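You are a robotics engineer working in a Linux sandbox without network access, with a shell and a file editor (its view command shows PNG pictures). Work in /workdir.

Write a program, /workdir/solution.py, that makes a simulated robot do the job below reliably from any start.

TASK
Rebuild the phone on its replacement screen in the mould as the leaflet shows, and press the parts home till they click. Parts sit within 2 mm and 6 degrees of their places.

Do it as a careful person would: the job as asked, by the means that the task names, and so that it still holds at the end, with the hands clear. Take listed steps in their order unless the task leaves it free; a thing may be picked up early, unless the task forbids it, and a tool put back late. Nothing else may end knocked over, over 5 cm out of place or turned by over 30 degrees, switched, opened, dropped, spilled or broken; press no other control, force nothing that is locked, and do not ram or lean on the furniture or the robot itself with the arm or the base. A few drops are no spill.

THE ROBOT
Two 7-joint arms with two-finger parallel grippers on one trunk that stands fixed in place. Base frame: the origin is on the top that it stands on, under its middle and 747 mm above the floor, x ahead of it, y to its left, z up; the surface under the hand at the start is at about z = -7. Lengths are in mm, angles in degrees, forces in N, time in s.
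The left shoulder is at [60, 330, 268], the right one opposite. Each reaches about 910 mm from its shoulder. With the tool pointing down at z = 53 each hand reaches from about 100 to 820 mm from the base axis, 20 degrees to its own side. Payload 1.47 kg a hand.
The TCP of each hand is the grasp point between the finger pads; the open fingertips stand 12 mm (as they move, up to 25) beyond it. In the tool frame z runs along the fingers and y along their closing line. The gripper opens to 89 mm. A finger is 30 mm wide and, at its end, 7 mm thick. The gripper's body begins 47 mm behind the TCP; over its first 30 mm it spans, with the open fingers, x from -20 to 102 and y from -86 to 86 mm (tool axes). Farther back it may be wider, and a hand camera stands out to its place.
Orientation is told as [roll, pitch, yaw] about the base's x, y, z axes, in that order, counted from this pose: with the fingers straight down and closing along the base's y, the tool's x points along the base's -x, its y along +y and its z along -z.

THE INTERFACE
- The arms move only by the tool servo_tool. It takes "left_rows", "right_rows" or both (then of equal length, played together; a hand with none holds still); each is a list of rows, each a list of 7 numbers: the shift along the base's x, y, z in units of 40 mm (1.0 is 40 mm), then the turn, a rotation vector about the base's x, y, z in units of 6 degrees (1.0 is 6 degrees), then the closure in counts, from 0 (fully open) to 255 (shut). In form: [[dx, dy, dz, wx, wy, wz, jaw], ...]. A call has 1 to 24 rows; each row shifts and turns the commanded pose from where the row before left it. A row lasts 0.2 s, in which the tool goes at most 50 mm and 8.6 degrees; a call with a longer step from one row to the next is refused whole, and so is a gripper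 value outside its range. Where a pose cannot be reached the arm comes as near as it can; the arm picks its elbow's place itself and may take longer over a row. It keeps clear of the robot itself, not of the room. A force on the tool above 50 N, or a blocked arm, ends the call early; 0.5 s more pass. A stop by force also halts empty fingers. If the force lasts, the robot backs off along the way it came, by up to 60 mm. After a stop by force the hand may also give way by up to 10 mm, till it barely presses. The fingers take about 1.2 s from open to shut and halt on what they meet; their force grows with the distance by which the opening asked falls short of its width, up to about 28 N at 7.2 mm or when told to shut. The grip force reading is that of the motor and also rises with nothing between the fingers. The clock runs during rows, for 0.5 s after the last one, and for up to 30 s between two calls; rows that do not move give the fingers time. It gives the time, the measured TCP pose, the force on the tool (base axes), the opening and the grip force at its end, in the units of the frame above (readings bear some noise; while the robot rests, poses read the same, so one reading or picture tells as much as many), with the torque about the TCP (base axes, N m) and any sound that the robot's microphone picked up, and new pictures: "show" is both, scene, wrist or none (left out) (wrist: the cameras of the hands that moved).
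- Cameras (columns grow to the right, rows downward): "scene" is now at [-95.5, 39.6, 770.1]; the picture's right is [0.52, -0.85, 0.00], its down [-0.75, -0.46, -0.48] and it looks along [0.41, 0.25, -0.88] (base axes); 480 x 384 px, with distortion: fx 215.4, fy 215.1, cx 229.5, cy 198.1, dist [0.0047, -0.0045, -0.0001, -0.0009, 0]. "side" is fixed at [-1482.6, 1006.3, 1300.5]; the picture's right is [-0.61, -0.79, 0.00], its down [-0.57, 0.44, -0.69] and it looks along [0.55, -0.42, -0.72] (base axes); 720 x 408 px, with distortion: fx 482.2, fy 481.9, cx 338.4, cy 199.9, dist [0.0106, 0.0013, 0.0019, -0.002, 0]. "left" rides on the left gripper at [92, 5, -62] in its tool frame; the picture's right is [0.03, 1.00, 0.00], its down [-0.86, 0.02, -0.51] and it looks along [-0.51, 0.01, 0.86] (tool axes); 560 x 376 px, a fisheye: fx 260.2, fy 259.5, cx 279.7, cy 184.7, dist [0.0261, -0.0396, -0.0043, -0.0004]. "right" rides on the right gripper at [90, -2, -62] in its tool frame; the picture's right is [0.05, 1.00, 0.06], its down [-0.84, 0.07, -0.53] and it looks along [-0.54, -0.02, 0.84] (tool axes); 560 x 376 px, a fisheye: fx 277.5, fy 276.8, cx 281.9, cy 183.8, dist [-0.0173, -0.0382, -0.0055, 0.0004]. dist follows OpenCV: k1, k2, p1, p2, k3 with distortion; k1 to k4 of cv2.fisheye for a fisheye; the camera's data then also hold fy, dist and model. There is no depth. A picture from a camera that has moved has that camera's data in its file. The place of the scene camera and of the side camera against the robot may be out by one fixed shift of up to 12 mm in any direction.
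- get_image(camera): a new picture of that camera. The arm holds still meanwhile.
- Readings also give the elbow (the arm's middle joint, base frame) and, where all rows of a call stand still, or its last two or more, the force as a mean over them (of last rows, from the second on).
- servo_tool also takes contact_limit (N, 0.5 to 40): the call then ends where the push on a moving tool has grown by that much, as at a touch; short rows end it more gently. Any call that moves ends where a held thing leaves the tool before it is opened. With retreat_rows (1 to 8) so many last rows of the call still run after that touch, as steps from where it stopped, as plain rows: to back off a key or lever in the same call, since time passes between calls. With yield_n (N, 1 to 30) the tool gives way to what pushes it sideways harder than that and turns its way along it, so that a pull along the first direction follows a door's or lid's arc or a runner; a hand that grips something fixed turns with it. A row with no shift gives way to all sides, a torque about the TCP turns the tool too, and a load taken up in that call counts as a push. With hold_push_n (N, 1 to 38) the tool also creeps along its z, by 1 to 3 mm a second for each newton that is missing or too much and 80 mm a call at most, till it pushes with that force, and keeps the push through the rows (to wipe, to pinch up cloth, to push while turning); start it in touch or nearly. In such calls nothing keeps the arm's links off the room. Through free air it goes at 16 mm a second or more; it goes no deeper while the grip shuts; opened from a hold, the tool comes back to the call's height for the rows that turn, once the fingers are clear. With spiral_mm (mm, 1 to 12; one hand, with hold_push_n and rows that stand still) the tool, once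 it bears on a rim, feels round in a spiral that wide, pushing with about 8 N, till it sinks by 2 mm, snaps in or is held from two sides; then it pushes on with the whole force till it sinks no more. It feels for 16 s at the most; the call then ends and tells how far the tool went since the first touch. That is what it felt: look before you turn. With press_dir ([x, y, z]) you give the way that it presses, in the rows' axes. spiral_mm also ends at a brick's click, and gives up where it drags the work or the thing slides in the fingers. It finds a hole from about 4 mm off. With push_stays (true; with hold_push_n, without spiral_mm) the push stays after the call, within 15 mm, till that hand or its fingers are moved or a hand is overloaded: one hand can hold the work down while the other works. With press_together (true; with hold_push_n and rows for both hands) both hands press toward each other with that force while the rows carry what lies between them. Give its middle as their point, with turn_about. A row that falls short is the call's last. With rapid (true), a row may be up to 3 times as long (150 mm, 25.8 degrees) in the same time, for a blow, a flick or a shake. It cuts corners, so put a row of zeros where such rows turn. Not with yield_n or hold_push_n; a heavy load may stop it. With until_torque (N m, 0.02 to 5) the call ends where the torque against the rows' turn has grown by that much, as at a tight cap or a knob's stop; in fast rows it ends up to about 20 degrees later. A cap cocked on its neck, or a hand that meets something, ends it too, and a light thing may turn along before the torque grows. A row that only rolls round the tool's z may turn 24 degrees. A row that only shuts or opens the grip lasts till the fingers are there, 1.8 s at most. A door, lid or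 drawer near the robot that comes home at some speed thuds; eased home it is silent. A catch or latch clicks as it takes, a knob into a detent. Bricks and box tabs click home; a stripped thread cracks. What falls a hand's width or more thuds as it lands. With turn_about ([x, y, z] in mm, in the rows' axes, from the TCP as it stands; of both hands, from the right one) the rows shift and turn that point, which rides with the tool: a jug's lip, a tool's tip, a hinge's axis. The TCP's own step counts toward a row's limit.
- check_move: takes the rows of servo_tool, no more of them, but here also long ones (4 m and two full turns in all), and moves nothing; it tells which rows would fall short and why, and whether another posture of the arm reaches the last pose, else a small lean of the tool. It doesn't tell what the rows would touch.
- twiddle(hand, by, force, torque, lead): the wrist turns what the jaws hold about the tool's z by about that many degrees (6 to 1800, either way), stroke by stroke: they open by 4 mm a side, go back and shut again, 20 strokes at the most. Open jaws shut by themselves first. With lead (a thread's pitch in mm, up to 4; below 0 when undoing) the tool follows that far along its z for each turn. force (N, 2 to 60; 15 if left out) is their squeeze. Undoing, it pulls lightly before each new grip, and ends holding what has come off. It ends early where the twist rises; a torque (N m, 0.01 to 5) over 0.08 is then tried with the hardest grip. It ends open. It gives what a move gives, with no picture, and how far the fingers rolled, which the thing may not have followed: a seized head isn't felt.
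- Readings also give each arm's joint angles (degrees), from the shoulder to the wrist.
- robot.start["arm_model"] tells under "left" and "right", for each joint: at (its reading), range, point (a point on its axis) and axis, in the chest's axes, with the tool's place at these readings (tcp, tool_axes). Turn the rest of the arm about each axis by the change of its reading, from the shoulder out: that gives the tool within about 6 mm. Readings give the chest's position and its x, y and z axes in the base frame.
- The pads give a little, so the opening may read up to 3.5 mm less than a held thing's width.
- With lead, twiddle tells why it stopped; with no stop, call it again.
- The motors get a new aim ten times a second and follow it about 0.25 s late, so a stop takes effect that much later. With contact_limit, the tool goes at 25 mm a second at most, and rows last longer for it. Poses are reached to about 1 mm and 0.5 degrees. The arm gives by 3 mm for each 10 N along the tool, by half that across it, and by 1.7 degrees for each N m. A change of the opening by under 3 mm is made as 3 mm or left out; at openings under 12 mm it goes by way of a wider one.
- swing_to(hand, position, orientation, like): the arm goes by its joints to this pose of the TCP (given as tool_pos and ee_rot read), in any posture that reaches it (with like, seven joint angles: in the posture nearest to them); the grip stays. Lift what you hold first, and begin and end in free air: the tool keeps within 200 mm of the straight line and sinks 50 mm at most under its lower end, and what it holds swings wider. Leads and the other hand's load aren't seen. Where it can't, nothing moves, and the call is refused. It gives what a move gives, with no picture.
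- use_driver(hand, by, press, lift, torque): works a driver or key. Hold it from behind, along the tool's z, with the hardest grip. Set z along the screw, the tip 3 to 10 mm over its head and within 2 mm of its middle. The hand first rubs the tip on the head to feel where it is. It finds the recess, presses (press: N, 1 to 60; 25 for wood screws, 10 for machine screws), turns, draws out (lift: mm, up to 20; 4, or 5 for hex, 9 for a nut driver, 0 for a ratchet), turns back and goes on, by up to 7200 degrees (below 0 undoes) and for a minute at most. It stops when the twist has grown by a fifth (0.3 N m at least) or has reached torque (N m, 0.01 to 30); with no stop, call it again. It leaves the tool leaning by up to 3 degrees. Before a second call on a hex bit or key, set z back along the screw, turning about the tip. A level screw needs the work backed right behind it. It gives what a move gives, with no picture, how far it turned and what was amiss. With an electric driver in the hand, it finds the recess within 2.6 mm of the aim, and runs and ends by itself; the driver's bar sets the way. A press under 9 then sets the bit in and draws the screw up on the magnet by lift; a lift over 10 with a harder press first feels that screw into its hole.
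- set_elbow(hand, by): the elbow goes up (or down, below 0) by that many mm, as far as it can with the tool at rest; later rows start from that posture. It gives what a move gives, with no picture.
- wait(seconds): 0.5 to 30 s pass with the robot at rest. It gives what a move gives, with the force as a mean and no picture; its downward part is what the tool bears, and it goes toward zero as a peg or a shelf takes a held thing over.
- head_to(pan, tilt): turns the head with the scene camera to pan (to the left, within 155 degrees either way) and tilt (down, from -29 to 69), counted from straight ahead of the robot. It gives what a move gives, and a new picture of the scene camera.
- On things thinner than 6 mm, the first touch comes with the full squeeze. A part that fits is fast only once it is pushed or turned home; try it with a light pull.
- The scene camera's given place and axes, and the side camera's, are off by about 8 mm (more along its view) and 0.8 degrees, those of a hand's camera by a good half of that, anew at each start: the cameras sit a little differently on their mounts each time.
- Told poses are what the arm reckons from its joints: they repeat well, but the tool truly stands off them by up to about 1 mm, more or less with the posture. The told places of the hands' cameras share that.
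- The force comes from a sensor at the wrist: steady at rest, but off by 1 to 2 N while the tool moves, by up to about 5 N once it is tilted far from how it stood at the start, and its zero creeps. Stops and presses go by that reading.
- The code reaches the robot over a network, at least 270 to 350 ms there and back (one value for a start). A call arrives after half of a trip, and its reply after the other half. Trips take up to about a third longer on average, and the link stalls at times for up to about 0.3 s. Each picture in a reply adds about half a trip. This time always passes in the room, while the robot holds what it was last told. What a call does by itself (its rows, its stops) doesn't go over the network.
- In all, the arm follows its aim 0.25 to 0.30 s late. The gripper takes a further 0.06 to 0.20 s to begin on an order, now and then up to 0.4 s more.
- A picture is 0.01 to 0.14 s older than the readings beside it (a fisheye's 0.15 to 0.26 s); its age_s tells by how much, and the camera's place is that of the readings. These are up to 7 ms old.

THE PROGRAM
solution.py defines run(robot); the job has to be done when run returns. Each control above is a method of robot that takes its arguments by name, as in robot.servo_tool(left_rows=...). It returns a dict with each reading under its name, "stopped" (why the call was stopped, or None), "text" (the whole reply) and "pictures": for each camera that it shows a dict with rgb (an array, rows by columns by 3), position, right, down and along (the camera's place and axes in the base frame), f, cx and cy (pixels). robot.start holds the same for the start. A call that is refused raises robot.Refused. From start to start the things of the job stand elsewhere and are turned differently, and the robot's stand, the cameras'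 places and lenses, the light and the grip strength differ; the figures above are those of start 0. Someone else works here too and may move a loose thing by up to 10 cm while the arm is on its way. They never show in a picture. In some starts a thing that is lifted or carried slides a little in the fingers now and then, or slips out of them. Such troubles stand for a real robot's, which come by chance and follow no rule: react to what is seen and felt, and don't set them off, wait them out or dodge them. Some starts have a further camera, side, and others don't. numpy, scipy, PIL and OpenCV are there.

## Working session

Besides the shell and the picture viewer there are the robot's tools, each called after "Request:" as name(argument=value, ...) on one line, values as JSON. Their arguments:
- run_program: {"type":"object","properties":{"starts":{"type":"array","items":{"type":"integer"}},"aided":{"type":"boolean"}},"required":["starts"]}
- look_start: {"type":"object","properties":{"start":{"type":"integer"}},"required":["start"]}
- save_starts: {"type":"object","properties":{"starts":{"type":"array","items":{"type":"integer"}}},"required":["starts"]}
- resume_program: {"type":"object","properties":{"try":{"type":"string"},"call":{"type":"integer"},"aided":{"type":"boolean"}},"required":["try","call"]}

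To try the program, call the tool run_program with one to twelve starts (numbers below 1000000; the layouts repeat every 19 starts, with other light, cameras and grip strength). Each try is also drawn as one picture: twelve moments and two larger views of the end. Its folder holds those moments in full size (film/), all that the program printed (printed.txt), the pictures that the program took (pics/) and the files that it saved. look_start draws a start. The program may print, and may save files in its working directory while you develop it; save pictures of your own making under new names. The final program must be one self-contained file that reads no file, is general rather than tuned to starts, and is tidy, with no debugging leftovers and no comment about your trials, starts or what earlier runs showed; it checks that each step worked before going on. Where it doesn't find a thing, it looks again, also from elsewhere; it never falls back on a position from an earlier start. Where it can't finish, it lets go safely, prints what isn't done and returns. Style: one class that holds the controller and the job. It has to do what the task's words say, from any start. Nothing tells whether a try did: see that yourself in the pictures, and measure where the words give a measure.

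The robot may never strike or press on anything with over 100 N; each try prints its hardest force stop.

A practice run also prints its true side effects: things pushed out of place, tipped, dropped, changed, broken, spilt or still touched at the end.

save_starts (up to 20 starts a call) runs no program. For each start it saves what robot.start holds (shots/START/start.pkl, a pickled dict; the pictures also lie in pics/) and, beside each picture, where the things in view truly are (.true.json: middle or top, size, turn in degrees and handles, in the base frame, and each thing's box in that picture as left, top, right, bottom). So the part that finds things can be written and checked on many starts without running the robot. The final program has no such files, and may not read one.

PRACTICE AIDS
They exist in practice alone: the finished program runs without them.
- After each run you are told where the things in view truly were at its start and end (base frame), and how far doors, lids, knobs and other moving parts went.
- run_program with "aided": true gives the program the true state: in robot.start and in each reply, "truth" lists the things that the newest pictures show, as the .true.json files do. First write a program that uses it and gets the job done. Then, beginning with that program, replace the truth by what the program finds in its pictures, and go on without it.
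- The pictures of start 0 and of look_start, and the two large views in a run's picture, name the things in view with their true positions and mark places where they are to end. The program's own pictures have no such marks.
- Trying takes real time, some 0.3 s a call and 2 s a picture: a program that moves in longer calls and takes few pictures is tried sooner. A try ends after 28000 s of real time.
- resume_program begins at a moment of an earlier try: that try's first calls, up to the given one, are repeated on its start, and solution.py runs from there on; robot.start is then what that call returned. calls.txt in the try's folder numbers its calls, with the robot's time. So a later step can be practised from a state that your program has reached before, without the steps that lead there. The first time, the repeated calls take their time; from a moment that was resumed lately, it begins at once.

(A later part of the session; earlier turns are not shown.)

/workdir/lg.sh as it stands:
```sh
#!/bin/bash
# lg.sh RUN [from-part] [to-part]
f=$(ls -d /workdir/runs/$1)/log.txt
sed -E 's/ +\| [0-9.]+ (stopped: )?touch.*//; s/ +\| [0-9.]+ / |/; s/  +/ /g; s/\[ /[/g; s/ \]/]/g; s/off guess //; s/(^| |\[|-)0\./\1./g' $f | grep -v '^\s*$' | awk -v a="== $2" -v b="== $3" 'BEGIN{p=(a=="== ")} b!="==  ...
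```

```bash
cd /workdir && ./lg.sh 036_start13 | head -150
```

```text
scene [175. 246. 15.] -92 .95
cal right [.91, .92, .95, .85, .88, .87] [186.29 232.47 12.5] -92.92 [1.46 3.86 -3.83 -.11 .06 -.18] 1.0154 .8
 |right hand out of reach, approached as far as the arm can: row 2 (row 2: the arm would meet the other arm; short by 13.0 mm and .0 degrees)
cal left [.94, .89, .88, .85, .9, .9] [186.38 231.64 13.26] -92.74 [-4.47 -1.99 1.16 -.25 .42 -.54] 1.0224 .8
survey {'screen': (0.8, 257, 384, -8), 'frame': (0.81, 236, 486, 15), 'main board': (0.82, 299, -18, -83), 'camera': (0.91, 305, -113, 67), 'earpiece': (0.88, 219, -51, 88), 'motor': (0.96, 224, -108,
== screen 205.6
 locate screen left [.9, .3] [.4 -.8 .2 . . .4] z -7.01
 way left (0, 180, 0, -18, 0, .0, .0, 18) 7.3 r 211 164
 last look .81 1.0 [-.58 -.24 -.03] grip False [-.29 .06 .68] 58.3 58.0 [.1 -.4 -.1]
 held .7 .97 [-.97 -.28 -.26 -. -. -.01] phone [. . .] put 0 True [.09 .15 5.65] fall .0
 locate screen left [.76, .15] [.3 .6 -.9 -. -. -.1] z .14
 offset [.56 .31 .14 . .01 .08] phone [. . .]
 touch -.72 pressed [-1. 2. 9.] [-.1 .32 -1.42] False
 locate screen left [.78, .16] [-.5 -.1 -.2 -. -. .1] z -.09
 offset [.34 .26 -.09 . .01 .19] phone [. . .]
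== frame 301.1
 locate frame left [.87, .31] [-3. -.6 -1. . -. 2.] z -8.42
 way left (0, 180, 0, -18, 0, .0, .0, 18) 6.6 r 239 164
 last look .84 1.0 [-.83 -.13 -.03] grip False [.38 -.07 .42] 58.3 58.0 [.1 -.9 .]
 held .79 .97 [-.09 -.25 .71 -. . .13] phone [. . .] put 0 True [.06 .57 2.32] fall .0
 locate frame left [.85, .28] [-. -.1 -.3 . . .] z 2.96
 offset [.02 -.47 .81 . .01 .18] phone [. . .]
 touch -1.95 pressed [-3. 1. 21.] [1.06 .21 -3.05] False
 locate frame left [.81, .3] [-.5 .2 -. . -. .1] z 2.95
 offset [-.07 -.36 .8 . .01 .32] phone [. . .]
Trying again: the fingers do not feel the frame.
 locate frame left [.83, .28] [. -.3 . . -. -.] z 3.04
 offset [-.18 -.41 .89 . .01 .31] phone [. . .]
 touch -1.5 |heard: snap
pressed [-4. 2. 25.] [.66 -.46 -4.1] True
 locate frame left [.79, .25] [.4 .4 -1. . -. .1] z 1.99
 offset [.23 -.24 -.16 . .01 .36] phone [. . .]
== main board 485.2
 locate main board right [.83, .21] [-.7 -1. .2 -. . -2.5] z -6.18
 way right (0, 0, 0, 0, 0, 6.4, .0, 1) 3.4 r 405 551
 last look .82 1.0 [-.14 .04 .21] grip False [.29 .31 -.07] 52.1 52.0 [.3 -.2 .4]
 held .66 .94 [.28 -.39 -.19 . . .29] phone [.27 .01 -.13] put 0 True [.6 -.16 .61] fall 6.1
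 locate main board right [.8, .11] [-1.2 .4 .9 -. . 1.7] z 5.36
 offset [-.3 .23 1.98 . . 1.97] phone [.24 -. -.17]
 touch 2.41 |heard: snap
pressed [-1. -2. 25.] [.37 -.4 1.01] True
 locate main board right [.81, .2] [-.5 .2 -1.4 -. . -.5] z 4.12
 offset [-.49 .33 .74 . . 1.44] phone [.16 -.03 -.11]
== camera 601.0
 locate camera right [.85, .89] [.5 .1 1.4 . -. 50.9] z -4.51
 way right (0, 0, 180, 0, 0, 4.4, .0, 0) 2.2 r 328 529
 last look .7 1.0 [-.07 .13 -.01] grip False [-.35 .28 .26] 10.9 10.8 [.3 -.7 .]
 held -.24 .72 [-1.67 . -.04 -. -. .] phone [.06 .09 .08] put 0 True [-.15 .93 .29] fall 4.2
 locate camera right [.7, .58, .3, .48, .72, .63] [-1.1 -.5 2. -. . 83.1] z 6.37
 offset [-.29 -.13 2.99 -. . -6.53] phone [.04 -.13 -.17]
 touch 2.37 |heard: snap
pressed [-1. -1. 10.] [-.81 .01 .97] True
 locate camera right [.73, .33, .37, .62, .56, .63] [-.4 .4 -.5 -. . -1.] z 5.87
 offset [-.61 -.26 2.49 -. . -7.55] phone [.02 -.16 -.19]
 touch 1.26 pressed [. . 1.] [-.33 -.06 1.26] True
 locate camera right [.7, .35, .35, .08, .73, .63] [.3 .1 . . . 90.5] z 5.92
 offset [-.7 -.25 2.55 -. . -7.03] phone [.05 -.1 -.24]
 touch 1.47 pressed [. -. .] [.51 .42 1.47] True
 locate camera right [.74, .35, .39, .3, .74, .64] [-.1 .2 .1 . . -82.4] z 5.97
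 offset [-.51 -.19 2.6 -. . .54] phone [.04 -.18 -.23]
 touch 1.46 pressed [. . 1.] [.65 .63 1.46] True
 locate camera right [.67, .44, .36, .05, .76, .61] [.3 .2 -.4 . . -3.9] z 5.53
 offset [-.74 -.04 2.16 -. .01 -3.33] phone [.06 -.14 -.23]
 touch 1.35 pressed [-. . 1.] [.22 .51 1.35] True
 locate camera right [.58, .33, .37, .07, .75, .63] [-.3 -. .3 . . -.7] z 5.89
 offset [-.65 -.29 2.51 -. .01 -4.05] phone [.04 -.13 -.25]
 touch 1.06 pressed [-. -. 1.] [.2 .64 1.06] True
 locate camera right [.4, .4, .3, .07, .73, .63] [.2 .2 -.1 . . -1.5] z 5.81
 offset [-.83 -.15 2.44 -. .01 -5.53] phone [.04 -.12 -.24]
 touch 1.31 pressed [-. -. .] [.22 .21 1.31] True
 locate camera right [.63, .36, .68, .06, .56, .62] [9.1 -4.2 -20.2 -4.1 -7.3 5.2] z -14.38
 way right (0, 0, 0, 3, 0, 4.4, 4.0, 3) 15.5 r 526 536
 last look .07 1.0 [-.06 .13 -.] Trying again: the camera has been moved.
!!!!! NOT SEATED camera
== earpiece 833.3
 locate earpiece right [.92, .09] [-. -.3 .9 -. -. 7.3] z -4.73
 way right (0, 0, 180, 0, 0, 4.3, .0, 0) 2.3 r 318 523
 last look .95 1.0 [-.21 -.44 -.02] grip False [-.75 .84 -.59] 7.2 6.8 [.1 -.9 .3]
 held .72 .52 [.03 -1.07 -.03 -. . .01] phone [.15 .23 -.09] put 0 True [-.1 .12 .62] fall 4.9
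 locate earpiece right [.82, .1] [-.8 .8 1.1 5.4 11.3 -1.4] z 5.43
 offset [-.36 1.45 2.05 5.45 11.35 -1.46] phone [-.04 -.06 -.09]
 touch 2.97 nudged [.18 .07 2.27 -. .11 -.] [.8 -.2 3.]
 locate earpiece right [.83, .18] [-.5 1.4 1.2 6.4 11. -1.4] z 5.51
 offset [-.3 1.54 2.14 6.35 11.03 -1.32] phone [-.05 -.08 -.14]
 touch 2.76 nudged [-.13 1.89 2.36 -.3 .41 -.03] [1. -.5 3.4]
 locate earpiece right [.82, .18] [-.1 1.6 1.2 6.2 9.5 -1.7] z 5.47
 offset [-.25 1.56 2.09 6.18 9.54 -1.65] phone [.01 -.1 -.15]
 touch 2.69 nudged [-.18 .88 2.39 .2 .11 -.11] [.2 -2.2 4.]
 locate earpiece right [.83, .14] [-.6 1.4 1.1 5.6 11. -1.8] z 5.47
 offset [-.41 1.52 2.09 5.6 10.96 -1.83] phone [-.02 -.13 -.18]
 touch 2.61 nudged [.3 .59 1.11 -.4 .31 -.09] [1.1 -.9 2.5]
 locate earpiece right [.85, .08] [.4 .2 -.1 . . .2] z 4.27
 offset [.32 .23 .9 -. .01 .18] phone [. -.15 -.17]
 touch .98 pressed [-. -2. 9.] [.19 .42 .78] False
 locate earpiece right [.85, .13] [-.2 .1 .1 -. . .4] z 4.37
 offset [.25 .25 .99 -. .01 .58] phone [-.05 -.13 -.18]
== socket board 1003.0
 locate socket board right [.89, .26] [-.1 -.1 .7 . . .1] z -5.17
 way right (0, 180, 0, 0, 0, 7.3, .0, 9) 6.7 r 426 625
 last look .81 1.0 [.03 -.02 .13] grip False [-.15 -1.58 1.63] 17.6 17.2 [-.7 .3 3.5]
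 held .69 .83 [.06 .54 -.05 . -. .05] phone [.12 -.78 -.24] put 3 False [-.26 .14 .51] fall 5.7
 locate socket board left [.86, .3] [.3 1.8 2.2 . -. 3.5] z 5.02
 offset [-.16 .76 1.66 -. .02 3.] phone [-.01 -.42 .04]
 |left hand out of reach, approached as far as the arm can: row 9 (row 9: the arm would meet the robot's body; short by 3.0 mm and 1.0 degrees)
Trying again: the left hand does not get to its place.
 |left hand out of reach, approached as far as the arm can: row 2 (row 2: the arm would meet the robot's body; short by 4.0 mm and .0 degrees)
 |left hand out of reach, approached as far as the arm can: row 1 (row 1: the arm would meet the robot's body; short by 13.0 mm and .0 degrees)
 locate socket board left [.87, .33] [-.1 -. -.1 . -. .2] z 4.89
 offset [-.1 .75 1.53 -. .02 3.13] phone [-.02 -.27 .12]
 |left hand out of reach, approached as far as the arm can: row 8 (row 8: the arm would meet the robot's body; short by 4.0 mm and 1.0 degrees)
Trying again: the left hand does not get to its place.
 |left hand out of reach, approached as far as the arm can: row 2 (row 2: the arm would meet the robot's body; short by 4.0 mm and .0 degrees)
 locate socket board left [.87, .32] [.2 -.3 -.4 . -. -.3] z 4.45
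 offset [-.16 .5 1.09 -. .02 2.88] phone [.03 -.24 .15]
 |left hand out of reach, approached as far as the arm can: row 9 (row 9: the arm would meet the robot's body; short by 7.0 mm and 3.0 degrees)
Trying again: the left hand does not get to its place.
 |left hand out of reach, approached as far as the arm can: row 1 (row 1: the arm would meet the robot's body; short by 20.0 mm and .0 degrees)
 locate socket board left [.87, .34] [.2 .3 .8 . -. .2] z 5.2
 offset [-.02 .89 1.84 -. .02 3.09] phone [.01 -.21 .18]
 |left hand out of reach, approached as far as the arm can: row 8 (row 8: the arm would meet the robot's body; short by 3.0 mm and 1.0 degrees)
Trying again: the left hand does not get to its place.
 |left hand out of reach, approached as far as the arm can: row 2 (row 2: the arm would meet the robot's body; short by 5.0 mm and .0 degrees)
 locate socket board left [.86, .32] [-.3 -.3 -.7 . -. -.1] z 4.48
 offset [-.17 .55 1.13 -. .02 2.94] phone [-.01 -.16 .2]
 |left hand out of reach, approached as far as the arm can: row 9 (row 9: the arm would meet the robot's body; short by 7.0 mm and 3.0 degrees)
Trying again: the left hand does not get to its place.
 |left hand out of reach, approached as far as the arm can: row 1 (row 1: the arm would meet the robot's body; short by 20.0 mm and .0 degrees)
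 locate socket board left [.87, .34] [.3 .6 .7 . -. .2] z 5.18
 offset [.05 .9 1.83 -. .02 3.1] phone [-.01 -.1 .2]
Trying again: the left hand does not get to its place.
 |left hand out of reach, approached as far as the arm can: row 2 (row 2: the arm would meet the robot's body; short by 5.0 mm and .0 degrees)
 |left hand out of reach, approached as far as the arm can: row 1 (row 1: the arm would meet the robot's body; short by 20.0 mm and .0 degrees)
 locate socket board left [.87, .32] [-.3 -.7 -.2 . -. .] z 4.82
 offset [-.08 .59 1.47 -. .02 3.08] phone [-.03 -.22 .2]
 |left hand out of reach, approached as far as the arm can: row 9 (row 9: the arm would meet the robot's body; short by 6.0 mm and 2.0 degrees)
Trying again: the left hand does not get to its place.
 |left hand out of reach, approached as far as the arm can: row 1 (row 1: the arm would meet the robot's body; short by 3.0 mm and .0 degrees)
 |left hand out of reach, approached as far as the arm can: row 1 (row 1: the arm would meet the robot's body; short by 13.0 mm and .0 degrees)
 locate socket board left [.86, .32] [.1 .2 .2 . -. -.] z 4.95
 offset [-.03 .85 1.59 -.01 .02 2.99] phone [. -.18 .24]
 |left hand out of reach, approached as far as the arm can: row 8 (row 8: the arm would meet the robot's body; short by 3.0 mm and 1.0 degrees)
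Trying again: the left hand does not get to its place.
 |left hand out of reach, approached as far as the arm can: row 2 (row 2: the arm would meet the robot's body; short by 5.0 mm and .0 degrees)
!!!!! NOT SEATED socket board
== motor 1325.0
 locate motor left [.94, .94] [.9 -1.4 1. -. -. .8] z -6.74
 way left (0, 180, 210, -3, 0, 6.4, .0, 24) 7.6 r 462 121
 last look .9 1.0 [.05 .09 .] grip False [.08 -.37 .86] 9.9 9.6 [-.5 -.6 -.6]
 |stopped in row 17 (left hand): the held thing left the tool; the commanded pose is now the measured one
Trying again: the motor did not get to the mould.
```

```bash
cd /workdir && ./lg.sh 036_start13 motor | grep -v "out of reach" | cut -c1-150 | head -130
```

```text
== motor 1325.0
 locate motor left [.94, .94] [.9 -1.4 1. -. -. .8] z -6.74
 way left (0, 180, 210, -3, 0, 6.4, .0, 24) 7.6 r 462 121
 last look .9 1.0 [.05 .09 .] grip False [.08 -.37 .86] 9.9 9.6 [-.5 -.6 -.6]
 |stopped in row 17 (left hand): the held thing left the tool; the commanded pose is now the measured one
Trying again: the motor did not get to the mould.
 locate motor left [-.13, -.12, .95, .31, .95, .21] [8.1 10.6 -15.2 . -. 115.9] z -22.31
 way left (0, 180, 0, -3, 0, 6.4, .0, 24) 7.7 r 255 121
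 last look .9 1.0 [-.08 -.11 -.] grip True [-1.09 -.31 .59] 9.9 10.0 [-1. -.9 3.3]
 held .64 .77 [-.01 -.39 . 2.79 -.05 .01] phone [.03 -.54 .04] put 1 False [.14 -.01 -.48] fall 6.1
 locate motor left [.88, .88] [.6 1.2 -.2 . . -13.3] z 4.32
 offset [1.01 1.76 .97 -.01 .02 -.37] phone [-.1 -.28 .16]
Trying again: the left hand does not get to its place.
 locate motor left [.88, .88] [.2 -.2 -.5 -. . -19.7] z 3.99
 offset [.95 1.51 .64 -.01 .02 -.05] phone [-.05 -.18 .17]
Trying again: the left hand does not get to its place.
 locate motor left [.88, .88] [-. .3 .3 -. . -12.1] z 4.43
 offset [1. 1.8 1.08 -.01 .02 -.14] phone [-.05 -.12 .17]
Trying again: the left hand does not get to its place.
 locate motor left [.88, .88] [. -.1 -.2 -. . -14.4] z 4.36
 offset [.97 1.66 1.02 -.01 .03 .47] phone [-.06 -.08 .16]
Trying again: the left hand does not get to its place.
 locate motor left [.88, .88] [-.1 .1 .4 -. . -8.5] z 4.76
 offset [1. 1.93 1.42 -.01 .03 .03] phone [-.08 -.08 .16]
Trying again: the left hand does not get to its place.
 locate motor left [.86, .86] [-.4 .1 .3 -. . -9.7] z 5.16
 offset [1.11 2.29 1.81 -.01 .03 .38] phone [-.09 -.05 .16]
Trying again: the left hand does not get to its place.
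 locate motor left [.9, .9] [1.3 -.7 -1.8 -. . -17.7] z 3.42
 offset [.66 .79 .08 -.01 .03 -.35] phone [-.07 -.02 .18]
Trying again: the left hand does not get to its place.
!!!!! NOT SEATED motor
== loudspeaker 1694.9
 locate loudspeaker left [.9, .56] [1.1 -. 1.5 . -. 1.4] z -5.91
 way left (1, 180, 0, 0, 0, 5.8, .0, 16) 6.5 r 355 151
 last look .88 1.0 [-.06 -.18 -.] grip False [-.55 -.2 .35] 17.6 17.6 [-.8 -.5 -.6]
 held .76 .84 [.19 .03 -.15 . . -.1] phone [.08 -.51 -.18] put 2 False [.14 .14 .11] fall 5.4
 locate loudspeaker left [.81, .33] [-. .8 2.4 . -. .3] z 8.82
 offset [.35 .9 3.33 -.01 .03 .08] phone [-.05 -.32 .12]
Trying again: the left hand does not get to its place.
 locate loudspeaker left [.81, .33] [-.1 -.4 -.3 . -. -.1] z 8.53
 offset [.24 .76 3.03 -.01 .03 -.13] phone [-.02 -.28 .22]
Trying again: the left hand does not get to its place.
 locate loudspeaker left [.82, .34] [-.2 -.2 -.2 . -. -.1] z 8.31
 offset [.2 .67 2.82 -.01 .03 -.28] phone [-.01 -.23 .27]
Trying again: the left hand does not get to its place.
 locate loudspeaker left [.81, .33] [.1 .2 .1 . -. -.] z 8.46
 offset [.3 .73 2.97 -.01 .03 -.22] phone [-.02 -.19 .23]
Trying again: the left hand does not get to its place.
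 locate loudspeaker left [.81, .33] [-.2 -. -.2 . -. .1] z 8.36
 offset [.19 .72 2.87 -.02 .03 -.26] phone [-.01 -.17 .29]
Trying again: the left hand does not get to its place.
 locate loudspeaker left [.82, .33] [-. -.3 -. . -. -.] z 8.29
 offset [.17 .56 2.8 -.02 .03 -.24] phone [-.02 -.23 .23]
Trying again: the left hand does not get to its place.
 locate loudspeaker left [.82, .34] [-. .1 -.1 . -. .1] z 8.26
 offset [.21 .57 2.77 -.02 .03 -.09] phone [-.02 -.2 .22]
Trying again: the left hand does not get to its place.
 locate loudspeaker left [.81, .34] [.2 -. .1 . -. -.2] z 8.33
 offset [.14 .67 2.84 -.02 .04 -.37] phone [.06 -.19 .27]
Trying again: the left hand does not get to its place.
!!!!! NOT SEATED loudspeaker
== battery 1964.1
 locate battery right [.76, .29] [-.1 -.1 .1 -. -. -.6] z -5.87
 way right (0, 0, 0, 0, 0, 4.4, .0, 6) 3.8 r 462 582
 last look .82 1.0 [.5 -.07 .12] grip False [-.34 .21 -.04] 47.4 47.2 [-.7 -1.3 1.]
 held .57 .94 [.81 -.03 -.32 -. . .19] phone [1.02 -.11 -.25] put 0 True [-.02 .02 1.43] fall 3.9
 locate battery left [.75, .18, .75, .35, .75, .21] [-1.8 .5 2.3 . -. .1] z 4.85
 offset [-.39 .57 1.48 -.02 .03 -.81] phone [-.09 -.48 .29]
 touch .73 pressed [-1. 1. 14.] [.61 -1.21 .13] False
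 locate battery left [.79, .17] [.2 .1 -.2 . -. -.] z 4.6
 offset [-.31 .43 1.23 -.02 .03 -.88] phone [-.01 -.4 .33]
 touch .58 nudged [.29 .45 .51 .33 .1 .15] [2.9 .1 4.5]
 locate battery left [.78, .17] [.3 .2 .3 . -. .1] z 4.59
 offset [-.03 .08 1.22 -.02 .03 .08] phone [.06 -.36 .3]
 touch .56 pressed [-1. 2. 14.] [-.13 -.45 .16] False
 locate battery left [.79, .17] [-. .3 -.2 . -. .1] z 4.48
 offset [-.01 .19 1.11 -.02 .03 .13] phone [.09 -.25 .38]
 touch .5 |heard: snap
pressed [1. 6. 17.] [1.74 -1.29 -1.] True
 locate battery left [.76, .2] [.2 .6 -.8 . -. -.2] z 3.62
 offset [.2 .54 .25 -.02 .03 -.08] phone [.1 -.22 .35]
== shield 2198.2
 locate shield right [.85, .48] [.2 .8 .8 -. -. 3.2] z -5.09
 way right (0, 180, 0, 0, 0, 3.6, .0, 0) 2.3 r 361 540
 last look .87 1.0 [.11 -.12 -.01] grip False [.93 1.8 1.32] 18.6 18.8 [-.6 .5 4.8]
 held .78 .9 [-.27 -1.37 -. -. -. -.41] phone [.26 -.3 .46] put 0 True [-.03 .26 1.17] fall 2.4
 locate shield right [.76, .33] [-.3 1. 1.8 . -. .1] z 8.36
 offset [-.37 -.45 2.73 -.02 .02 .62] phone [.17 .27 .14]
 touch 3.11 |heard: snap
pressed [1. -1. 8.] [.42 -.22 1.41] True
 locate shield right [.75, .33, .74, .46, .75, .68] [.2 .3 -1.7 -. -. .2] z 6.59
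 offset [-.22 -.07 .96 -.02 .02 .85] phone [.11 .26 .08]
== cover 2302.5
 locate cover left [.73, .27, .74, .21, .08] [4.2 -2.5 -3.6 . -. 1.3] z -11.45
 way left (0, 0, 0, 18, 0, .0, .0, 18) 6.1 r 283 165
 last look .67 1.0 [.91 -.09 -.12] grip False [-.73 .18 -.1] 58.3 58.0 [-.3 -.5 3.]
 |stopped in row 17 (left hand): the held thing left the tool; the commanded pose is now the measured one
Trying again: the cover did not get to the mould.
 locate cover left [.01, .02, .08, .33] [-68.6 -90. -11.2 4.1 -1.4 -91.5] z -18.39
survey {'cover': (0.44, 260, 491, -128)}
survey {'cover': (0.4, 271, 498, -142)}
 locate cover left [.16, .09, .6, .38] [-17.4 -.4 -5.8 1.4 -7.7 -1.] z -13.08
 way left (2, 0, 0, 12, 0, .6, .0, 12) 6.3 r 267 175
 last look .58 1.0 [.86 .65 .5] grip False [-.56 .49 .7] 58.3 58.3 [-.6 -2.5 1.9]
 held .67 .98 [-.64 -.42 .53 .73 -1.96 .67] phone [.11 .26 .08] put 0 True [.32 -.24 1.41] fall .0
 locate cover left [.66, .45, -.19, -.03, .66] [-.8 .8 .5 . -. -.2] z 7.08
 offset [-.24 1.04 1.56 -.02 .03 -.17] phone [.14 -.52 .1]
 touch .93 nudged [-.24 .53 .5 .08 -.07 .2] [.2 2.5 4.5]
 locate cover left [.56, .36, -.07, -.05, .55] [-.2 1. .6 . -. -.1] z 7.17
 offset [-.18 1.52 1.65 -.02 .03 -.19] phone [.18 -1.06 .17]
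 touch 1.07 nudged [-.3 .25 .38 .17 -.14 .05] [1. -.2 3.9]
 locate cover left [.52, .33, -.07, -.07, .51] [-.2 1.5 .8 . -. -.1] z 7.38
survey {'cover': (0.58, 181, 239, -90)}
survey {'cover': (0.57, 186, 242, -90)}
 locate cover right [-.03, -.02, .56, .02, .28] [9.8 .8 12.7 . . -2.4] z 6.78
 offset [.21 1.65 1.26 -.02 .02 -.2] phone [.18 -1.48 .86]
 touch 2.32 nudged [.03 1.54 2.35 -.01 .37 .19] [.5 -1. 3.4]
 locate cover left [.55, .34, .55, -.15, -.06] [.2 1.7 2. . -. -.7] z 7.24
 offset [-.39 1.84 1.72 -.02 .04 -.79] phone [.28 -1.53 .81]
 touch 1.14 nudged [-.09 1.55 1.02 .35 .06 .2] [1.2 -2.1 3.3]
 locate cover left [.51, .28, -.08, -.07, .5] [-.6 1.9 .5 . . -1.] z 7.09
survey {'cover': (0.44, 180, 239, -90)}
survey {'cover': (0.42, 186, 242, -90)}
!!!!! NOT SEATED cover
END 2910.5 11
```

```bash
cd /workdir && ./lg.sh 036_start2 | grep -v "out of reach" | cut -c1-150 | head -170
```

```text
scene [261. -140. 15.] -89 .94
cal left [.94, .89, .94, .94, .95, .92] [276.84 -143.76 17.4] -89.09 [-.57 -.75 -2.22 .1 .81 .31] .9987 .86
cal right [.94, .94, .94, .87, .93, .92] [276.41 -144.23 17.09] -88.61 [1.64 -3.7 4.8 -.2 .3 -.19] .9931 .84
survey {'main board': (0.92, 247, 149, 38), 'camera': (0.82, 380, 154, 0), 'earpiece': (0.94, 330, 108, 53), 'socket board': (0.9, 280, 60, 22), 'moto
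== screen 183.0
 locate screen right [.89, .26] [.9 .5 -.1 . . .2] z -6.95
 way right (0, 0, 0, 0, 0, .0, .0, 0) .2 r 241 285
 last look .86 1.0 [. .28 -.04] grip False [-.48 .51 .3] 56.6 57.3 [-.1 -.4 2.]
 held .77 .98 [-.08 .04 .08 -. -. .43] phone [. . .] put 0 True [-.15 .16 5.25] fall .0
 locate screen right [.81, .05] [.1 .1 -.8 . -. .1] z .27
 offset [.34 .17 .27 . .01 -.02] phone [. . .]
 touch .46 pressed [-1. -2. 11.] [.23 .63 .16] False
 locate screen right [.81, .05] [.2 . -.2 . -. .] z .15
 offset [.41 .18 .15 . .01 -.03] phone [. . .]
== frame 271.5
 locate frame right [.85, .29] [.5 -1.2 -.4 . -. -.1] z -6.86
 way right (0, 0, 0, 0, 0, .0, .0, 0) .3 r 269 285
 last look .84 1.0 [.18 .26 -.06] grip False [.17 .56 -.11] 56.6 57.3 [.1 . -.1]
 held .79 .98 [.22 .25 -.16 . -. .14] phone [. . .] put 0 True [.25 -.1 1.15] fall .0
 locate frame right [.83, .42] [.1 . .5 . -. .3] z 3.6
 offset [.11 .07 1.51 . .01 .23] phone [. . .]
 touch -.07 |heard: snap
pressed [-2. -1. 24.] [.61 -.11 -1.67] True
 locate frame right [.82, .42] [-. .1 -.9 . -. -.2] z 2.61
 offset [.09 .22 .53 . .01 .07] phone [. . .]
== main board 358.5
 locate main board right [.85, .15] [1.2 -1.2 1. -. -. -.6] z -5.84
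 way right (0, 180, 0, 0, 0, 5.6, .0, 0) 3.6 r 502 270
 last look .8 1.0 [-.31 -.08 -.09] grip False [-.25 -.5 -.25] 50.6 51.3 [.1 .2 .1]
 held .78 .94 [.15 -.3 -.26 -. -. .09] phone [-.37 .17 .05] put 0 True [.2 -.69 .72] fall 5.6
 locate main board right [.81, .28] [.5 .3 .4 . . 1.8] z 4.65
 offset [.39 .25 1.37 -. .01 1.91] phone [-.09 .17 .05]
 touch 2.13 |heard: snap
pressed [-4. -. 36.] [-.58 -.12 .83] True
 locate main board right [.83, .19] [-.7 -.3 -.9 . -. -1.1] z 3.6
 offset [-.1 -.01 .31 -. .01 .7] phone [-.11 .13 .13]
== camera 466.9
 locate camera right [.84, .83] [.6 -2. 1.2 . -. -24.9] z -5.56
 way right (0, 0, 0, 0, 0, 4.3, .0, 0) 3.2 r 579 270
 last look .27 1.0 [-.07 .05 -.02] Trying again: the camera has been moved.
 locate camera right [.82, .79] [.1 -.1 .1 -. . -1.1] z -5.47
 way right (0, 0, 0, 0, 0, 4.3, .0, 0) 3.2 r 579 270
 last look .39 1.0 [-.33 .1 -.01] Trying again: the camera has been moved.
 locate camera right [.85, .79] [-. -.1 -. -. -. -.2] z -5.5
 way right (0, 0, 0, 0, 0, 4.3, .0, 0) 3.2 r 579 270
 last look .36 1.0 [-.23 .06 -.01] Trying again: the camera has been moved.
 locate camera right [.83, .77] [-.2 .1 .1 . -. .4] z -5.38
 way right (0, 0, 0, 0, 0, 4.3, .0, 0) 3.2 r 579 270
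 last look .33 1.0 [-.27 .17 -.02] Trying again: the camera has been moved.
 locate camera right [.8, .74] [-. . . . . .3] z -5.37
 way right (0, 0, 0, 0, 0, 4.3, .0, 0) 3.2 r 579 270
 last look .4 1.0 [-.17 .12 -.01] Trying again: the camera has been moved.
 locate camera right [.81, .74] [-. . -.1 -. -. -1.3] z -5.45
 way right (0, 0, 0, 0, 0, 4.3, .0, 0) 3.2 r 579 270
 last look .33 1.0 [-.12 -.02 -.01] Trying again: the camera has been moved.
 locate camera right [.81, .77] [.2 .1 -.4 -. . .3] z -5.83
 way right (0, 0, 0, 0, 0, 4.3, .0, 0) 3.2 r 579 270
 last look .31 1.0 [.08 -.01 -.02] Trying again: the camera has been moved.
 locate camera right [.81, .76] [.2 . .3 -. -. 1.1] z -5.54
 way right (0, 0, 0, 0, 0, 4.3, .0, 0) 3.2 r 579 270
 last look .41 1.0 [-.35 .07 -.01] grip False [.18 .13 .41] 10.6 10.8 [-.1 -.2 1.3]
 held .41 .78 [.62 -.01 .01 .02 3.68 -.] phone [.07 .07 .04] put 0 False [-.05 -.1 -.39] fall 3.9
 locate camera right [.79, .69] [-.7 .4 1.1 . -. 3.2] z 5.46
 offset [-.47 .44 2.17 -.01 .01 3.06] phone [-.01 .06 .14]
 touch 2.0 |heard: snap
pressed [-1. -1. 7.] [-.01 -.63 .7] True
!!!!! NOT SEATED camera
== earpiece 704.3
 locate earpiece right [.9, .31] [-1. -1.1 1. . -. -6.9] z -5.66
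 way right (0, 180, 0, 0, 0, 4.2, .0, 0) 2.6 r 513 252
 last look .93 1.0 [.3 .03 .] grip False [.36 .49 -.53] 7.0 6.9 [.3 .7 -.8]
 |stopped in row 23 (right hand): the held thing left the tool; the commanded pose is now the measured one
Trying again: the earpiece did not get to the mould.
 locate earpiece right [-.14, .01, .88, .54, .88, .27] [-24.6 11.4 10.7 -. -. -151.5] z 3.47
 locate earpiece right [.92, .14] [-.5 -.4 .5 -. -. -.3] z 3.89
 way right (0, 180, 180, 3, 3, 4.9, 1.1, 4) 7.5 r 299 262
 last look .78 1.0 [.02 .32 -.02] grip True [.3 -.41 1.58] 7.0 6.9 [-1. -.8 6.3]
 held .53 .58 [.07 .89 -.1 . . .01] phone [-.22 -.66 .09] put 0 False [-.19 -.18 .37] fall 3.3
 locate earpiece right [.84, .12] [-. -1.7 .3 -. -. .7] z 4.76
 offset [.09 -2.21 1.47 -.01 .01 .62] phone [-.12 .03 .11]
 touch 1.8 nudged [-.34 -1.13 1.3 -.11 -.09 -.1] [-1.8 -1.3 6.]
 locate earpiece right [.87, .2] [-.2 -2.7 -. -7.7 .1 .5] z 4.42
 offset [.03 -2.77 1.14 -7.71 .14 .46] phone [-.15 .11 .13]
 touch 2.08 nudged [-.7 -1.3 1.28 -.01 .01 .39] [-1.9 .4 5.9]
 locate earpiece right [.86, .13] [.2 -2.8 .2 -7.6 -2.4 .5] z 4.57
 offset [.18 -2.68 1.28 -7.63 -2.4 .53] phone [-.09 .13 .13]
 touch 1.99 nudged [-.16 -.81 1.29 -.31 .01 .08] [-1.9 1.1 6.]
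 locate earpiece right [.86, .19] [.1 -2.7 .4 -8.5 -1.8 .9] z 4.61
 offset [.22 -2.65 1.32 -8.49 -1.77 .88] phone [-.12 .1 .15]
 touch 2.15 nudged [.28 -1.48 1.65 -.11 -.09 .08] [-1.6 1.2 5.5]
 locate earpiece right [.83, .18] [-.1 -2.1 .7 -. -. .2] z 4.99
 offset [-.03 -2.19 1.71 -.01 .01 .23] phone [-.08 .13 .17]
 touch 2.02 nudged [.81 -1.17 1.42 .09 .31 .36] [-.3 .4 4.4]
 locate earpiece right [.84, .18] [.3 -2.3 .5 -. -. 1.1] z 4.82
 offset [.09 -2.17 1.53 -.01 . 1.13] phone [-.04 .1 .17]
 touch 2.23 nudged [.34 -1.25 1.63 -.01 .1 .25] [-.7 .7 4.9]
!!!!! NOT SEATED earpiece
== socket board 984.5
 locate socket board right [.89, .23] [. -1. 1. . -. -3.1] z -5.72
 way right (0, 180, 0, 0, 0, 5.6, .0, 0) 2.8 r 447 320
 last look .9 1.0 [.12 .16 -.01] grip False [-.72 .24 3.1] 17.1 .0 [.3 .5 6.2]
Trying again: the fingers missed the socket board.
 |stopped in row 3 (right hand): the held thing left the tool; the commanded pose is now the measured one
 locate socket board right [.86, .23] [.6 -.2 -.3 -. . .9] z -6.01
 way right (0, 0, 0, 0, 0, 5.6, .0, 0) 3.8 r 448 320
 last look .91 1.0 [-.28 .09 .14] grip False [.81 -.46 3.49] 17.1 .0 [-.1 1.3 5.1]
Trying again: the fingers missed the socket board.
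 |stopped in row 4 (right hand): the held thing left the tool; the commanded pose is now the measured one
 locate socket board left [.9, .26] [3.1 .6 .5 -. . -1.3] z -6.02
 way left (0, 0, 0, 0, 0, 5.6, .0, 0) 2.8 r 350 481
 last look .92 1.0 [-.09 -.47 .13] |stopped in row 2 (left hand): the held thing left the tool; the commanded pose is now the measured one
grip True [-.94 -.34 2.92] 17.1 .0 [-.2 . 2.7]
Trying again: the fingers missed the socket board.
 locate socket board left [.03, .14, .87, .2, .87, .21] [-9.7 -.1 -.2 . -. 1.5] z -6.25
 way left (1, 180, 0, 0, 0, 5.6, .0, 0) 3.8 r 346 481
 last look .76 1.0 [-.41 .23 .13] grip False [.09 .77 -.11] 34.6 34.7 [.4 -.4 .5]
 held .77 .89 [-.6 .66 -.05 . -. .49] phone [-.03 .07 .19] put 0 False [.2 -.22 .01] fall 5.6
 locate socket board left [.84, .28] [-.6 .6 -.2 -. . 2.9] z 3.95
 offset [-.32 .53 .67 -.01 . 3.18] phone [-.09 .16 .01]
 touch 1.5 nudged [-.21 -.01 1.4 -.1 .01 .01] [1.1 .5 4.1]
 locate socket board left [.84, .28] [-.1 -.1 -.3 -. . .8] z 3.86
 offset [-.16 -.11 .57 -.01 . .83] phone [-.04 .17 .01]
 touch 1.26 |heard: snap
pressed [-1. 3. 30.] [-.07 -.25 -.64] True
 locate socket board left [.87, .3] [.5 .3 -1.2 . . -.1] z 2.56
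 offset [-.05 .19 -.72 -.01 . .86] phone [.1 .2 -.04]
== motor 1229.9
 locate motor left [.92, .92] [.7 -.3 .7 . -. -.8] z -7.41
 way left (0, 180, 210, 0, 0, 4.2, .0, 0) 2.1 r 291 474
 last look .87 1.0 [-.1 -.05 -.] grip False [.04 .3 1.04] 9.6 9.7 [-1.3 -.7 4.2]
 held .69 .81 [.03 -2.14 .04 . -. -.] phone [.09 -.15 .11] put 0 False [-.14 -.09 -.35] fall 3.2
 locate motor left [.85, .85] [.3 1.9 -.8 12.5 -1.5 12.] z 3.48
 offset [.16 2.42 .21 12.57 -.19 -.04] phone [.14 .13 .07]
 touch -.35 nudged [.87 .19 -.55 -.19 -.09 .15] [2.5 -.9 3.4]
 locate motor left [.9, .9] [-.3 -.4 -1.9 -. . 3.9] z 2.4
 offset [-.23 -.17 -.87 -.02 .01 -.23] phone [.09 .15 .11]
 touch -.2 pressed [-1. 1. 9.] [-.22 .19 -.6] False
 locate motor left [.9, .9] [.2 .2 -. -. -. 4.5] z 2.41
 offset [-.17 -.01 -.86 -.02 .01 .28] phone [.14 .17 .11]
== loudspeaker 1333.3
 locate loudspeaker left [.92, .62] [.5 -.4 1. -. -. -3.7] z -6.92
 way left (0, 180, 0, 0, 0, 2.5, .0, 0) 1.8 r 366 481
 last look .91 1.0 [-.59 .06 -.02] grip False [-.18 -.02 .36] 32.6 32.9 [.6 -.6 .1]
 held .82 .91 [-.1 .35 -.13 . -. .29] phone [.08 .04 .19] put 1 False [.16 -.08 -.12] fall 2.0
 locate loudspeaker left [.86, .23] [-.2 -.4 -. . -. .2] z 6.33
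 offset [.33 -.26 .96 -.02 .01 .39] phone [-.01 .09 -.]
 touch 1.34 |heard: snap
pressed [-1. 2. 13.] [.04 -.15 -.26] True
 locate loudspeaker left [.86, .56] [-.2 .4 -1.1 . -. -.5] z 5.25
 offset [.02 -.12 -.11 -.02 .01 -.03] phone [.05 .18 -.08]
== battery 1426.2
 locate battery left [.84, .16] [.7 -.4 1.4 . . 1.9] z -6.38
 way left (0, 180, 0, 0, 0, .9, .0, 0) .4 r 276 515
 last look .84 1.0 [-.22 .13 -.] grip False [-.26 -. .68] 46.1 46.5 [1. -.8 -.1]
 held .59 .95 [.52 .37 .01 . -. .21] phone [.16 .14 .04] put 0 True [.21 -.2 .74] fall .2
 locate battery left [.76, .1] [-.5 .3 .3 -. . .1] z 4.51
 offset [-.15 .36 1.22 -.02 .01 .22] phone [.09 .16 .08]
 touch 1.4 |heard: snap
pressed [-. . 8.] [.14 .3 .2] True
 locate battery left [.78, .13] [. -.2 -1. . . -.] z 3.34
 offset [-.11 .2 .06 -.02 .01 .21] phone [.14 .14 .09]
== shield 1512.9
 locate shield left [.9, .36] [1.1 -.9 2. -. -. -4.] z -6.17
 way left (0, 0, 0, 0, 0, 3.6, .0, 0) 1.8 r 270 551
 last look .88 1.0 [.01 -.05 -.13] grip False [-.68 -.69 1.37] 18.1 18.4 [.2 -.3 2.4]
 |stopped in row 21 (left hand): the held thing left the tool; the commanded pose is now the measured one
Trying again: the shield did not get to the mould.
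 locate shield left [.03, -.05, .33, .45, .37, .45] [27.3 -10.6 10.5 -6.7 -12.8 -17.6] z 3.33
survey {'shield': (0.71, 251, -125, 180)}
survey {'shield': (0.84, 244, 144, 45)}
```

```bash
cd /workdir && ./lg.sh 036_start2 shield | grep -v "out of reach" | cut -c1-150 | tail -n +9 | head -50; echo; ./lg.sh 036_start3 shield cover | cut -c1-150 | head -50
```

```text
survey {'shield': (0.84, 244, 144, 45)}
 locate shield right [.48, .42, .49, .19, .48, .68] [-98.7 48.8 -13.2 -9.5 -11.8 -90.7] z -19.39
 locate shield right [.6, -.14, .46, .51, .47, .51] [-1.6 .5 .7 . -. 1.5] z -18.65
 way right (0, 180, 0, 0, 0, 3.6, .0, 0) 1.8 r 444 261
 last look .56 1.0 [.17 -.04 -.12] grip True [.53 .51 4.53] 18.1 .0 [1.8 -.5 2.4]
Trying again: the fingers missed the shield.
 locate shield left [.65, -.14, .5, .56, .54, .51] [-.4 .5 -.7 1. -18.3 -1.] z -20.46
 way left (0, 180, 0, 6, -9, 6.1, .5, 11) 9.5 r 233 554
 last look .63 .99 [-.49 .02 .22] grip True [.17 3.11 6.81] 18.1 .0 [4.8 -1.3 7.5]
Trying again: the fingers missed the shield.
 locate shield right [.6, -.15, .46, .48, .77, .6] [66.9 -47. .4 19.7 -20. 89.3] z -18.95
 locate shield right [.63, -.13, .49, .5, .5, .5] [-2.2 -1.9 -2.6 -.6 -16.5 -.] z -21.52
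 way right (0, 0, 0, 0, 3, 4.4, .2, 3) 6.3 r 363 261
 last look .62 .98 [-.25 -.05 -.21] grip True [-.14 -5.18 6.41] 18.1 .0 [3.2 1.4 2.9]
Trying again: the fingers missed the shield.
 locate shield right [.59, -.13, .51, .5, .5, .5] [-.7 -.3 2.7 -. -. -.4] z -18.77
 way right (0, 180, 0, 0, 0, 3.6, .0, 0) 3.8 r 366 261
 last look .6 1.0 [.39 -.13 .] grip True [.17 -.23 4.34] 18.1 .0 [.6 .7 -1.4]
Trying again: the fingers missed the shield.
 locate shield right [.59, -.14, .51, .49, .51, .48] [-. -.8 -.5 -. -. .3] z -19.26
 way right (0, 0, 0, 0, 0, 3.6, .0, 0) 4.8 r 366 261
 last look .59 1.0 [.11 -.04 -.15] grip True [.18 .91 4.43] 18.1 .0 [1. .8 -1.1]
Trying again: the fingers missed the shield.
!!!!! NOT SEATED shield
== cover 1960.7
 locate cover right [.63, -.18, .64, .09, .64, .17] [-. -1.2 -2.9 . -. -2.3] z -9.91
 way right (0, 0, 0, 0, 0, .0, .0, 0) .4 r 323 285
 last look .4 1.0 [.36 .13 -.11] grip False [-.11 -.46 -.08] 56.6 57.3 [.9 .7 -.7]
 |stopped in row 14 (right hand): the held thing left the tool; the commanded pose is now the measured one
Trying again: the cover did not get to the mould.
 locate cover right [-.14, -.14, .05, .38, .19] [-120.9 4.3 -6. -9.3 .5 -119.8] z -13.21
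survey {'cover': (0.79, 316, -449, -165)}
 locate cover right [.68, .37, .04, .41, .68, .42] [.4 1.4 -3.1 -8.1 .9 -.2] z -10.3
 way right (0, 180, 0, 0, 0, .0, .0, 0) 2.1 r 285 285
 last look .74 1.0 [.12 -.35 -.19] grip False [.34 -.21 .75] 56.6 57.3 [1.9 1.3 1.2]
 held .62 .98 [.45 .06 -.36 -. . .5] phone [.06 .19 .1] put 0 True [.57 .18 1.53] fall .0
 locate cover right [.51, .24, .48, -.03, .48] [-.3 .5 .3 .9 -.4 .2] z 6.67
survey {'cover': (0.52, 283, -153, -90)}
survey {'cover': (0.56, 272, -148, -90)}
 locate cover right [.35, -.17, .15, .05, .34, -.02] [-3.4 4. 12.9 .8 . 2.2] z 6.67
survey {'cover': (0.45, 271, -140, -90)}
survey {'cover': (0.43, 223, -541, 98)}
 locate cover right [.13, .12, .09, .1, .16] [102.3 -15.2 -6.6 . . 173.8] z -13.72
survey {}
survey {'cover': (0.42, 416, -549, 90)}
 locate cover right [.18, .16, .31, .22, .32, .05] [15.6 -.4 -16.3 . -. 1.3] z -23.44
survey {'cover': (0.41, 265, -568, 0)}
survey {'cover': (0.42, 214, -64, 82)}
 mould unlike .45
 locate cover right [.03, .04, .05, .02, .23, .15] [72. -92.7 -16.1 -. -. 142.] z -22.29

== shield 1091.4
 locate shield left [.86, .35] [. -.1 -.6 . . -3.4] z -7.82
 way left (0, 180, 0, 0, 0, 3.7, .0, 0) 3.6 r 413 274
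 last look .89 1.0 [-.16 -.29 .06] grip True [.86 -.01 2.09] 18.7 18.7 [-.2 .3 4.3]
 held .78 .92 [-.65 -.56 .05 -1.24 -.06 .2] phone [-.42 -.41 .55] put 0 True [.5 .67 -.19] fall 2.1
 locate shield left [.73, .24, .8, .74, .76, .38] [123.3 -20.7 -29.4 . -. -94.] z -22.69
 locate shield right [.64, .68, .69, .71, .72, .06] [-17.2 -20.2 2.8 -. . -89.2] z -19.36
 locate shield right [.7, .72, .61, .67, .63, .71] [-.2 -.1 .3 -. . 179.9] z -19.05
 way right (0, 0, 0, 0, 0, 3.7, 4.0, 0) 13.8 r 427 525
 last look .62 1.0 [-.04 -.26 .01] Trying again: something is in the way of the shield.
 locate shield right [.71, .04, .61, .72, .69, .7] [-.1 -.1 -.4 -. -. -.2] z -19.43
 way right (0, 180, 0, 0, 0, 3.7, 4.0, 0) 13.8 r 427 525
 last look .76 1.0 [-.05 -.31 .01] Trying again: something is in the way of the shield.
 locate shield right [.71, .04, .69, .75, .61, .7] [-.1 66.2 1.9 -. -. -.2] z -17.54
 locate shield right [.75, .02, .66, .6, .6, .59] [-.3 -.8 1.6 -9.8 -23.7 3.5] z -15.97
 way right (0, 0, 0, -12, 6, 5.4, 4.0, 13) 22.5 r 413 524
 last look .65 .94 [-.01 -. -.18] grip True [.45 -1.03 3.34] 18.7 .0 [1. -.2 .1]
Trying again: the fingers missed the shield.
 locate shield right [.51, .12, .58, .04, .59, .62] [-3. -40.6 -3.2 37.8 3.6 171.8] z -19.2
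 locate shield right [.55, .57, .58, .49, .0, .56] [-1.3 24.5 .2 . . -179.] z -19.01
 way right (0, 180, 0, 0, 0, 3.7, 4.0, 0) 15.8 r 427 525
 last look .63 1.0 [-.05 -.12 -.04] Trying again: something is in the way of the shield.
!!!!! NOT SEATED shield
```

```bash
cd /workdir && cat rec.py dev.py u16.py x0.py; ls runs/036_start2 runs/036_start2/pics | head -30
```

```text
from dev import *
_G=pickle.load(open('/workdir/gains.pkl','rb'))
def records(run):
    d=sorted(glob.glob(f'/workdir/runs/{run}*'))[0]; R=pickle.load(open(d+'/records.pkl','rb'))
    idx={}
    for f in sorted(glob.glob(d+'/pics/*.json')):
        if 'true' not in f: idx.setdefault(tuple(np.round(json.load(open(f))['position'],1)),[]).append(f[:-5]+'.png')
    keys=list(idx); K=np.array(keys)
    for r in R:
        r['dir']=d; r.setdefault('gain',_G.get((run,r['hand']),np.ones(3)))
        for s in r['shots']:
            dd=np.linalg.norm(K-np.array(s['lens']['position']),axis=1); s['files']=[f for k in np.flatnonzero(dd<0.3) for f in idx[keys[k]]]
    return R
_B=fake(9)
def restore(r):
    B=_B; h=r['hand']; B.mount[h]=r['mount'].copy(); B.scale=r['scale']; B.mould={k:r['mould'].copy() for k in S.HANDS}; B.phone=r['phone'].copy(); B.seated=list(r['seated']); B.working=h; B.gain[h]=np.float32(r['gain'])
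    shots=[]
    for s in r['shots']:
        for f in s['files']:
            rgb=cv2.imread(f)[...,::-1]
            if int(rgb.sum())==s['total']: break
        else: raise KeyError('picture missing')
        shots.append(B.make_shot(h,dict(s['lens'],rgb=rgb.copy()),s['tool'],s['opening']))
    return B,shots
import glob,types,sys,time,os
from geo import *
np.set_printoptions(precision=2,suppress=True,linewidth=200)
S=types.ModuleType('S'); exec(''.join(open(f).read() for f in sorted(glob.glob('/workdir/src/p*.py'))),S.__dict__)
from scipy.spatial.transform import Rotation as Rot
def shot_of(B,f,h):
    p=pickle.load(open(f,'rb')); r=p['read']
    tool=S.pose_at(r[h+'_tool_pos'],axes=Rot.from_euler('xyz',r[h+'_ee_rot'],degrees=True).as_matrix())
    s=B.make_shot(h,p,tool,r[h+'_gripper_width']); s.truth=p.get('truth'); return s
def pp(P): return np.r_[P[:3,3],Rot.from_matrix(P[:3,:3]).as_euler('xyz',degrees=True)]
def viz(m,z=2,g=1.3):
    a=m.seen*(0.5+0.5*m.clear[...,None])*g; e=128+3*(m.seen-m.drawn)*m.clear[...,None]
    return cv2.resize(np.clip(np.hstack([a,m.drawn*g,e]),0,255).astype(np.uint8),None,fx=z,fy=z,interpolation=cv2.INTER_CUBIC)
NAMES={'screen':'replacement screen','frame':'middle frame','main board':'green main board','camera':'square camera','earpiece':'small earpiece','socket board':'blue socket board','motor':'coin motor','loudspeaker':'black loudspeaker','battery':'flat battery','shield':'steel shield','cover':'blue rear cover'}
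def fake(s=9): return S.PhoneBuilder(types.SimpleNamespace(start=pickle.load(open(f'/workdir/shots/{s}/start.pkl','rb'))))
def cam(B,s): E=B.eye(s); return dict(s.lens,position=E[:3,3],right=E[:3,0],down=E[:3,1],along=E[:3,2])
def gam(im,g=.65): return (255*(np.clip(im,0,255)/255.)**g).astype(np.uint8)
from rec import *
n=sys.argv[1]; ims=[]; z=float(sys.argv[2])
for run in sys.argv[3:]:
    R=[r for r in records(run) if r['name']==n]
    sel=[next((r for r in R if r['tag']==t),None) for t in ('pre','held')]+[[r for r in R if r['tag']=='locate'][-1]]
    for r in sel:
        if r is None: ims.append(np.zeros((5,5,3),np.uint8)); continue
        B,shots=restore(r); P=r['guess'] if r['tag']=='held' else r['pose']
        m=B.compare(shots[0],B.model(n),P,1,B.backdrop(r['hand'],P)); im=viz(m,z,1.8); ims.append(label(im[:,:im.shape[1]*2//3],'%s %.2f'%(r['tag'],m.likeness)))
save('a',grid(ims,3))


import re,pickle
np.set_printoptions(precision=2,suppress=True,linewidth=200)
NAMES={'screen':'replacement screen','frame':'middle frame','main board':'green main board','camera':'square camera','earpiece':'small earpiece','socket board':'blue socket board','motor':'coin motor','loudspeaker':'black loudspeaker','battery':'flat battery','shield':'steel shield','cover':'blue rear cover'}
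def pp(P): return np.r_[P[:3,3],Rotation.from_matrix(P[:3,:3]).as_euler('xyz',degrees=True)]
def keep(B,h,name):
    p=dict(B.reading['pictures'][h]); p['truth']=B.reading.get('truth'); p['read']={k:v for k,v in B.reading.items() if k not in('pictures','truth','arm_model')}
    pickle.dump(p,open(f'{name}.pkl','wb'))
TR={}
def truth(B):
    for t in B.reading.get('truth') or []: TR[t['name']]=t
def look(B,h,g,name,height=0):
    B.play(h,B.route(h,g,height)+[g]*4,show='wrist'); keep(B,h,name); truth(B)
    return B.make_shot(h,B.reading['pictures'][h],B.tool(h),B.opening(h))
def jaws(B,h,w):
    B.jaw[h]=int(round(255*(1-w/88.8))); B.play(h,[B.aim[h]]*2)
def go(B,h,r,az,z,w,**k):
    g=pose_at(B.around(h,r,az,z),az+w+180); return B.play(h,B.route(h,g,z)+[g]*2,**k)
def up(P,dz):
    Q=P.copy(); Q[2,3]+=dz; return Q
runs/036_start2:
calls.txt
film
film.png
log.txt
pics
printed.txt
records.pkl
solution.py

runs/036_start2/pics:
000_left.json
000_left.png
000_right.json
000_right.png
000_scene.json
000_scene.png
000_side.json
000_side.png
009_left.json
009_left.png
011_left.json
011_left.png
012_left.json
012_left.png
014_left.json
014_left.png
015_left.json
015_left.png
017_left.json
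```

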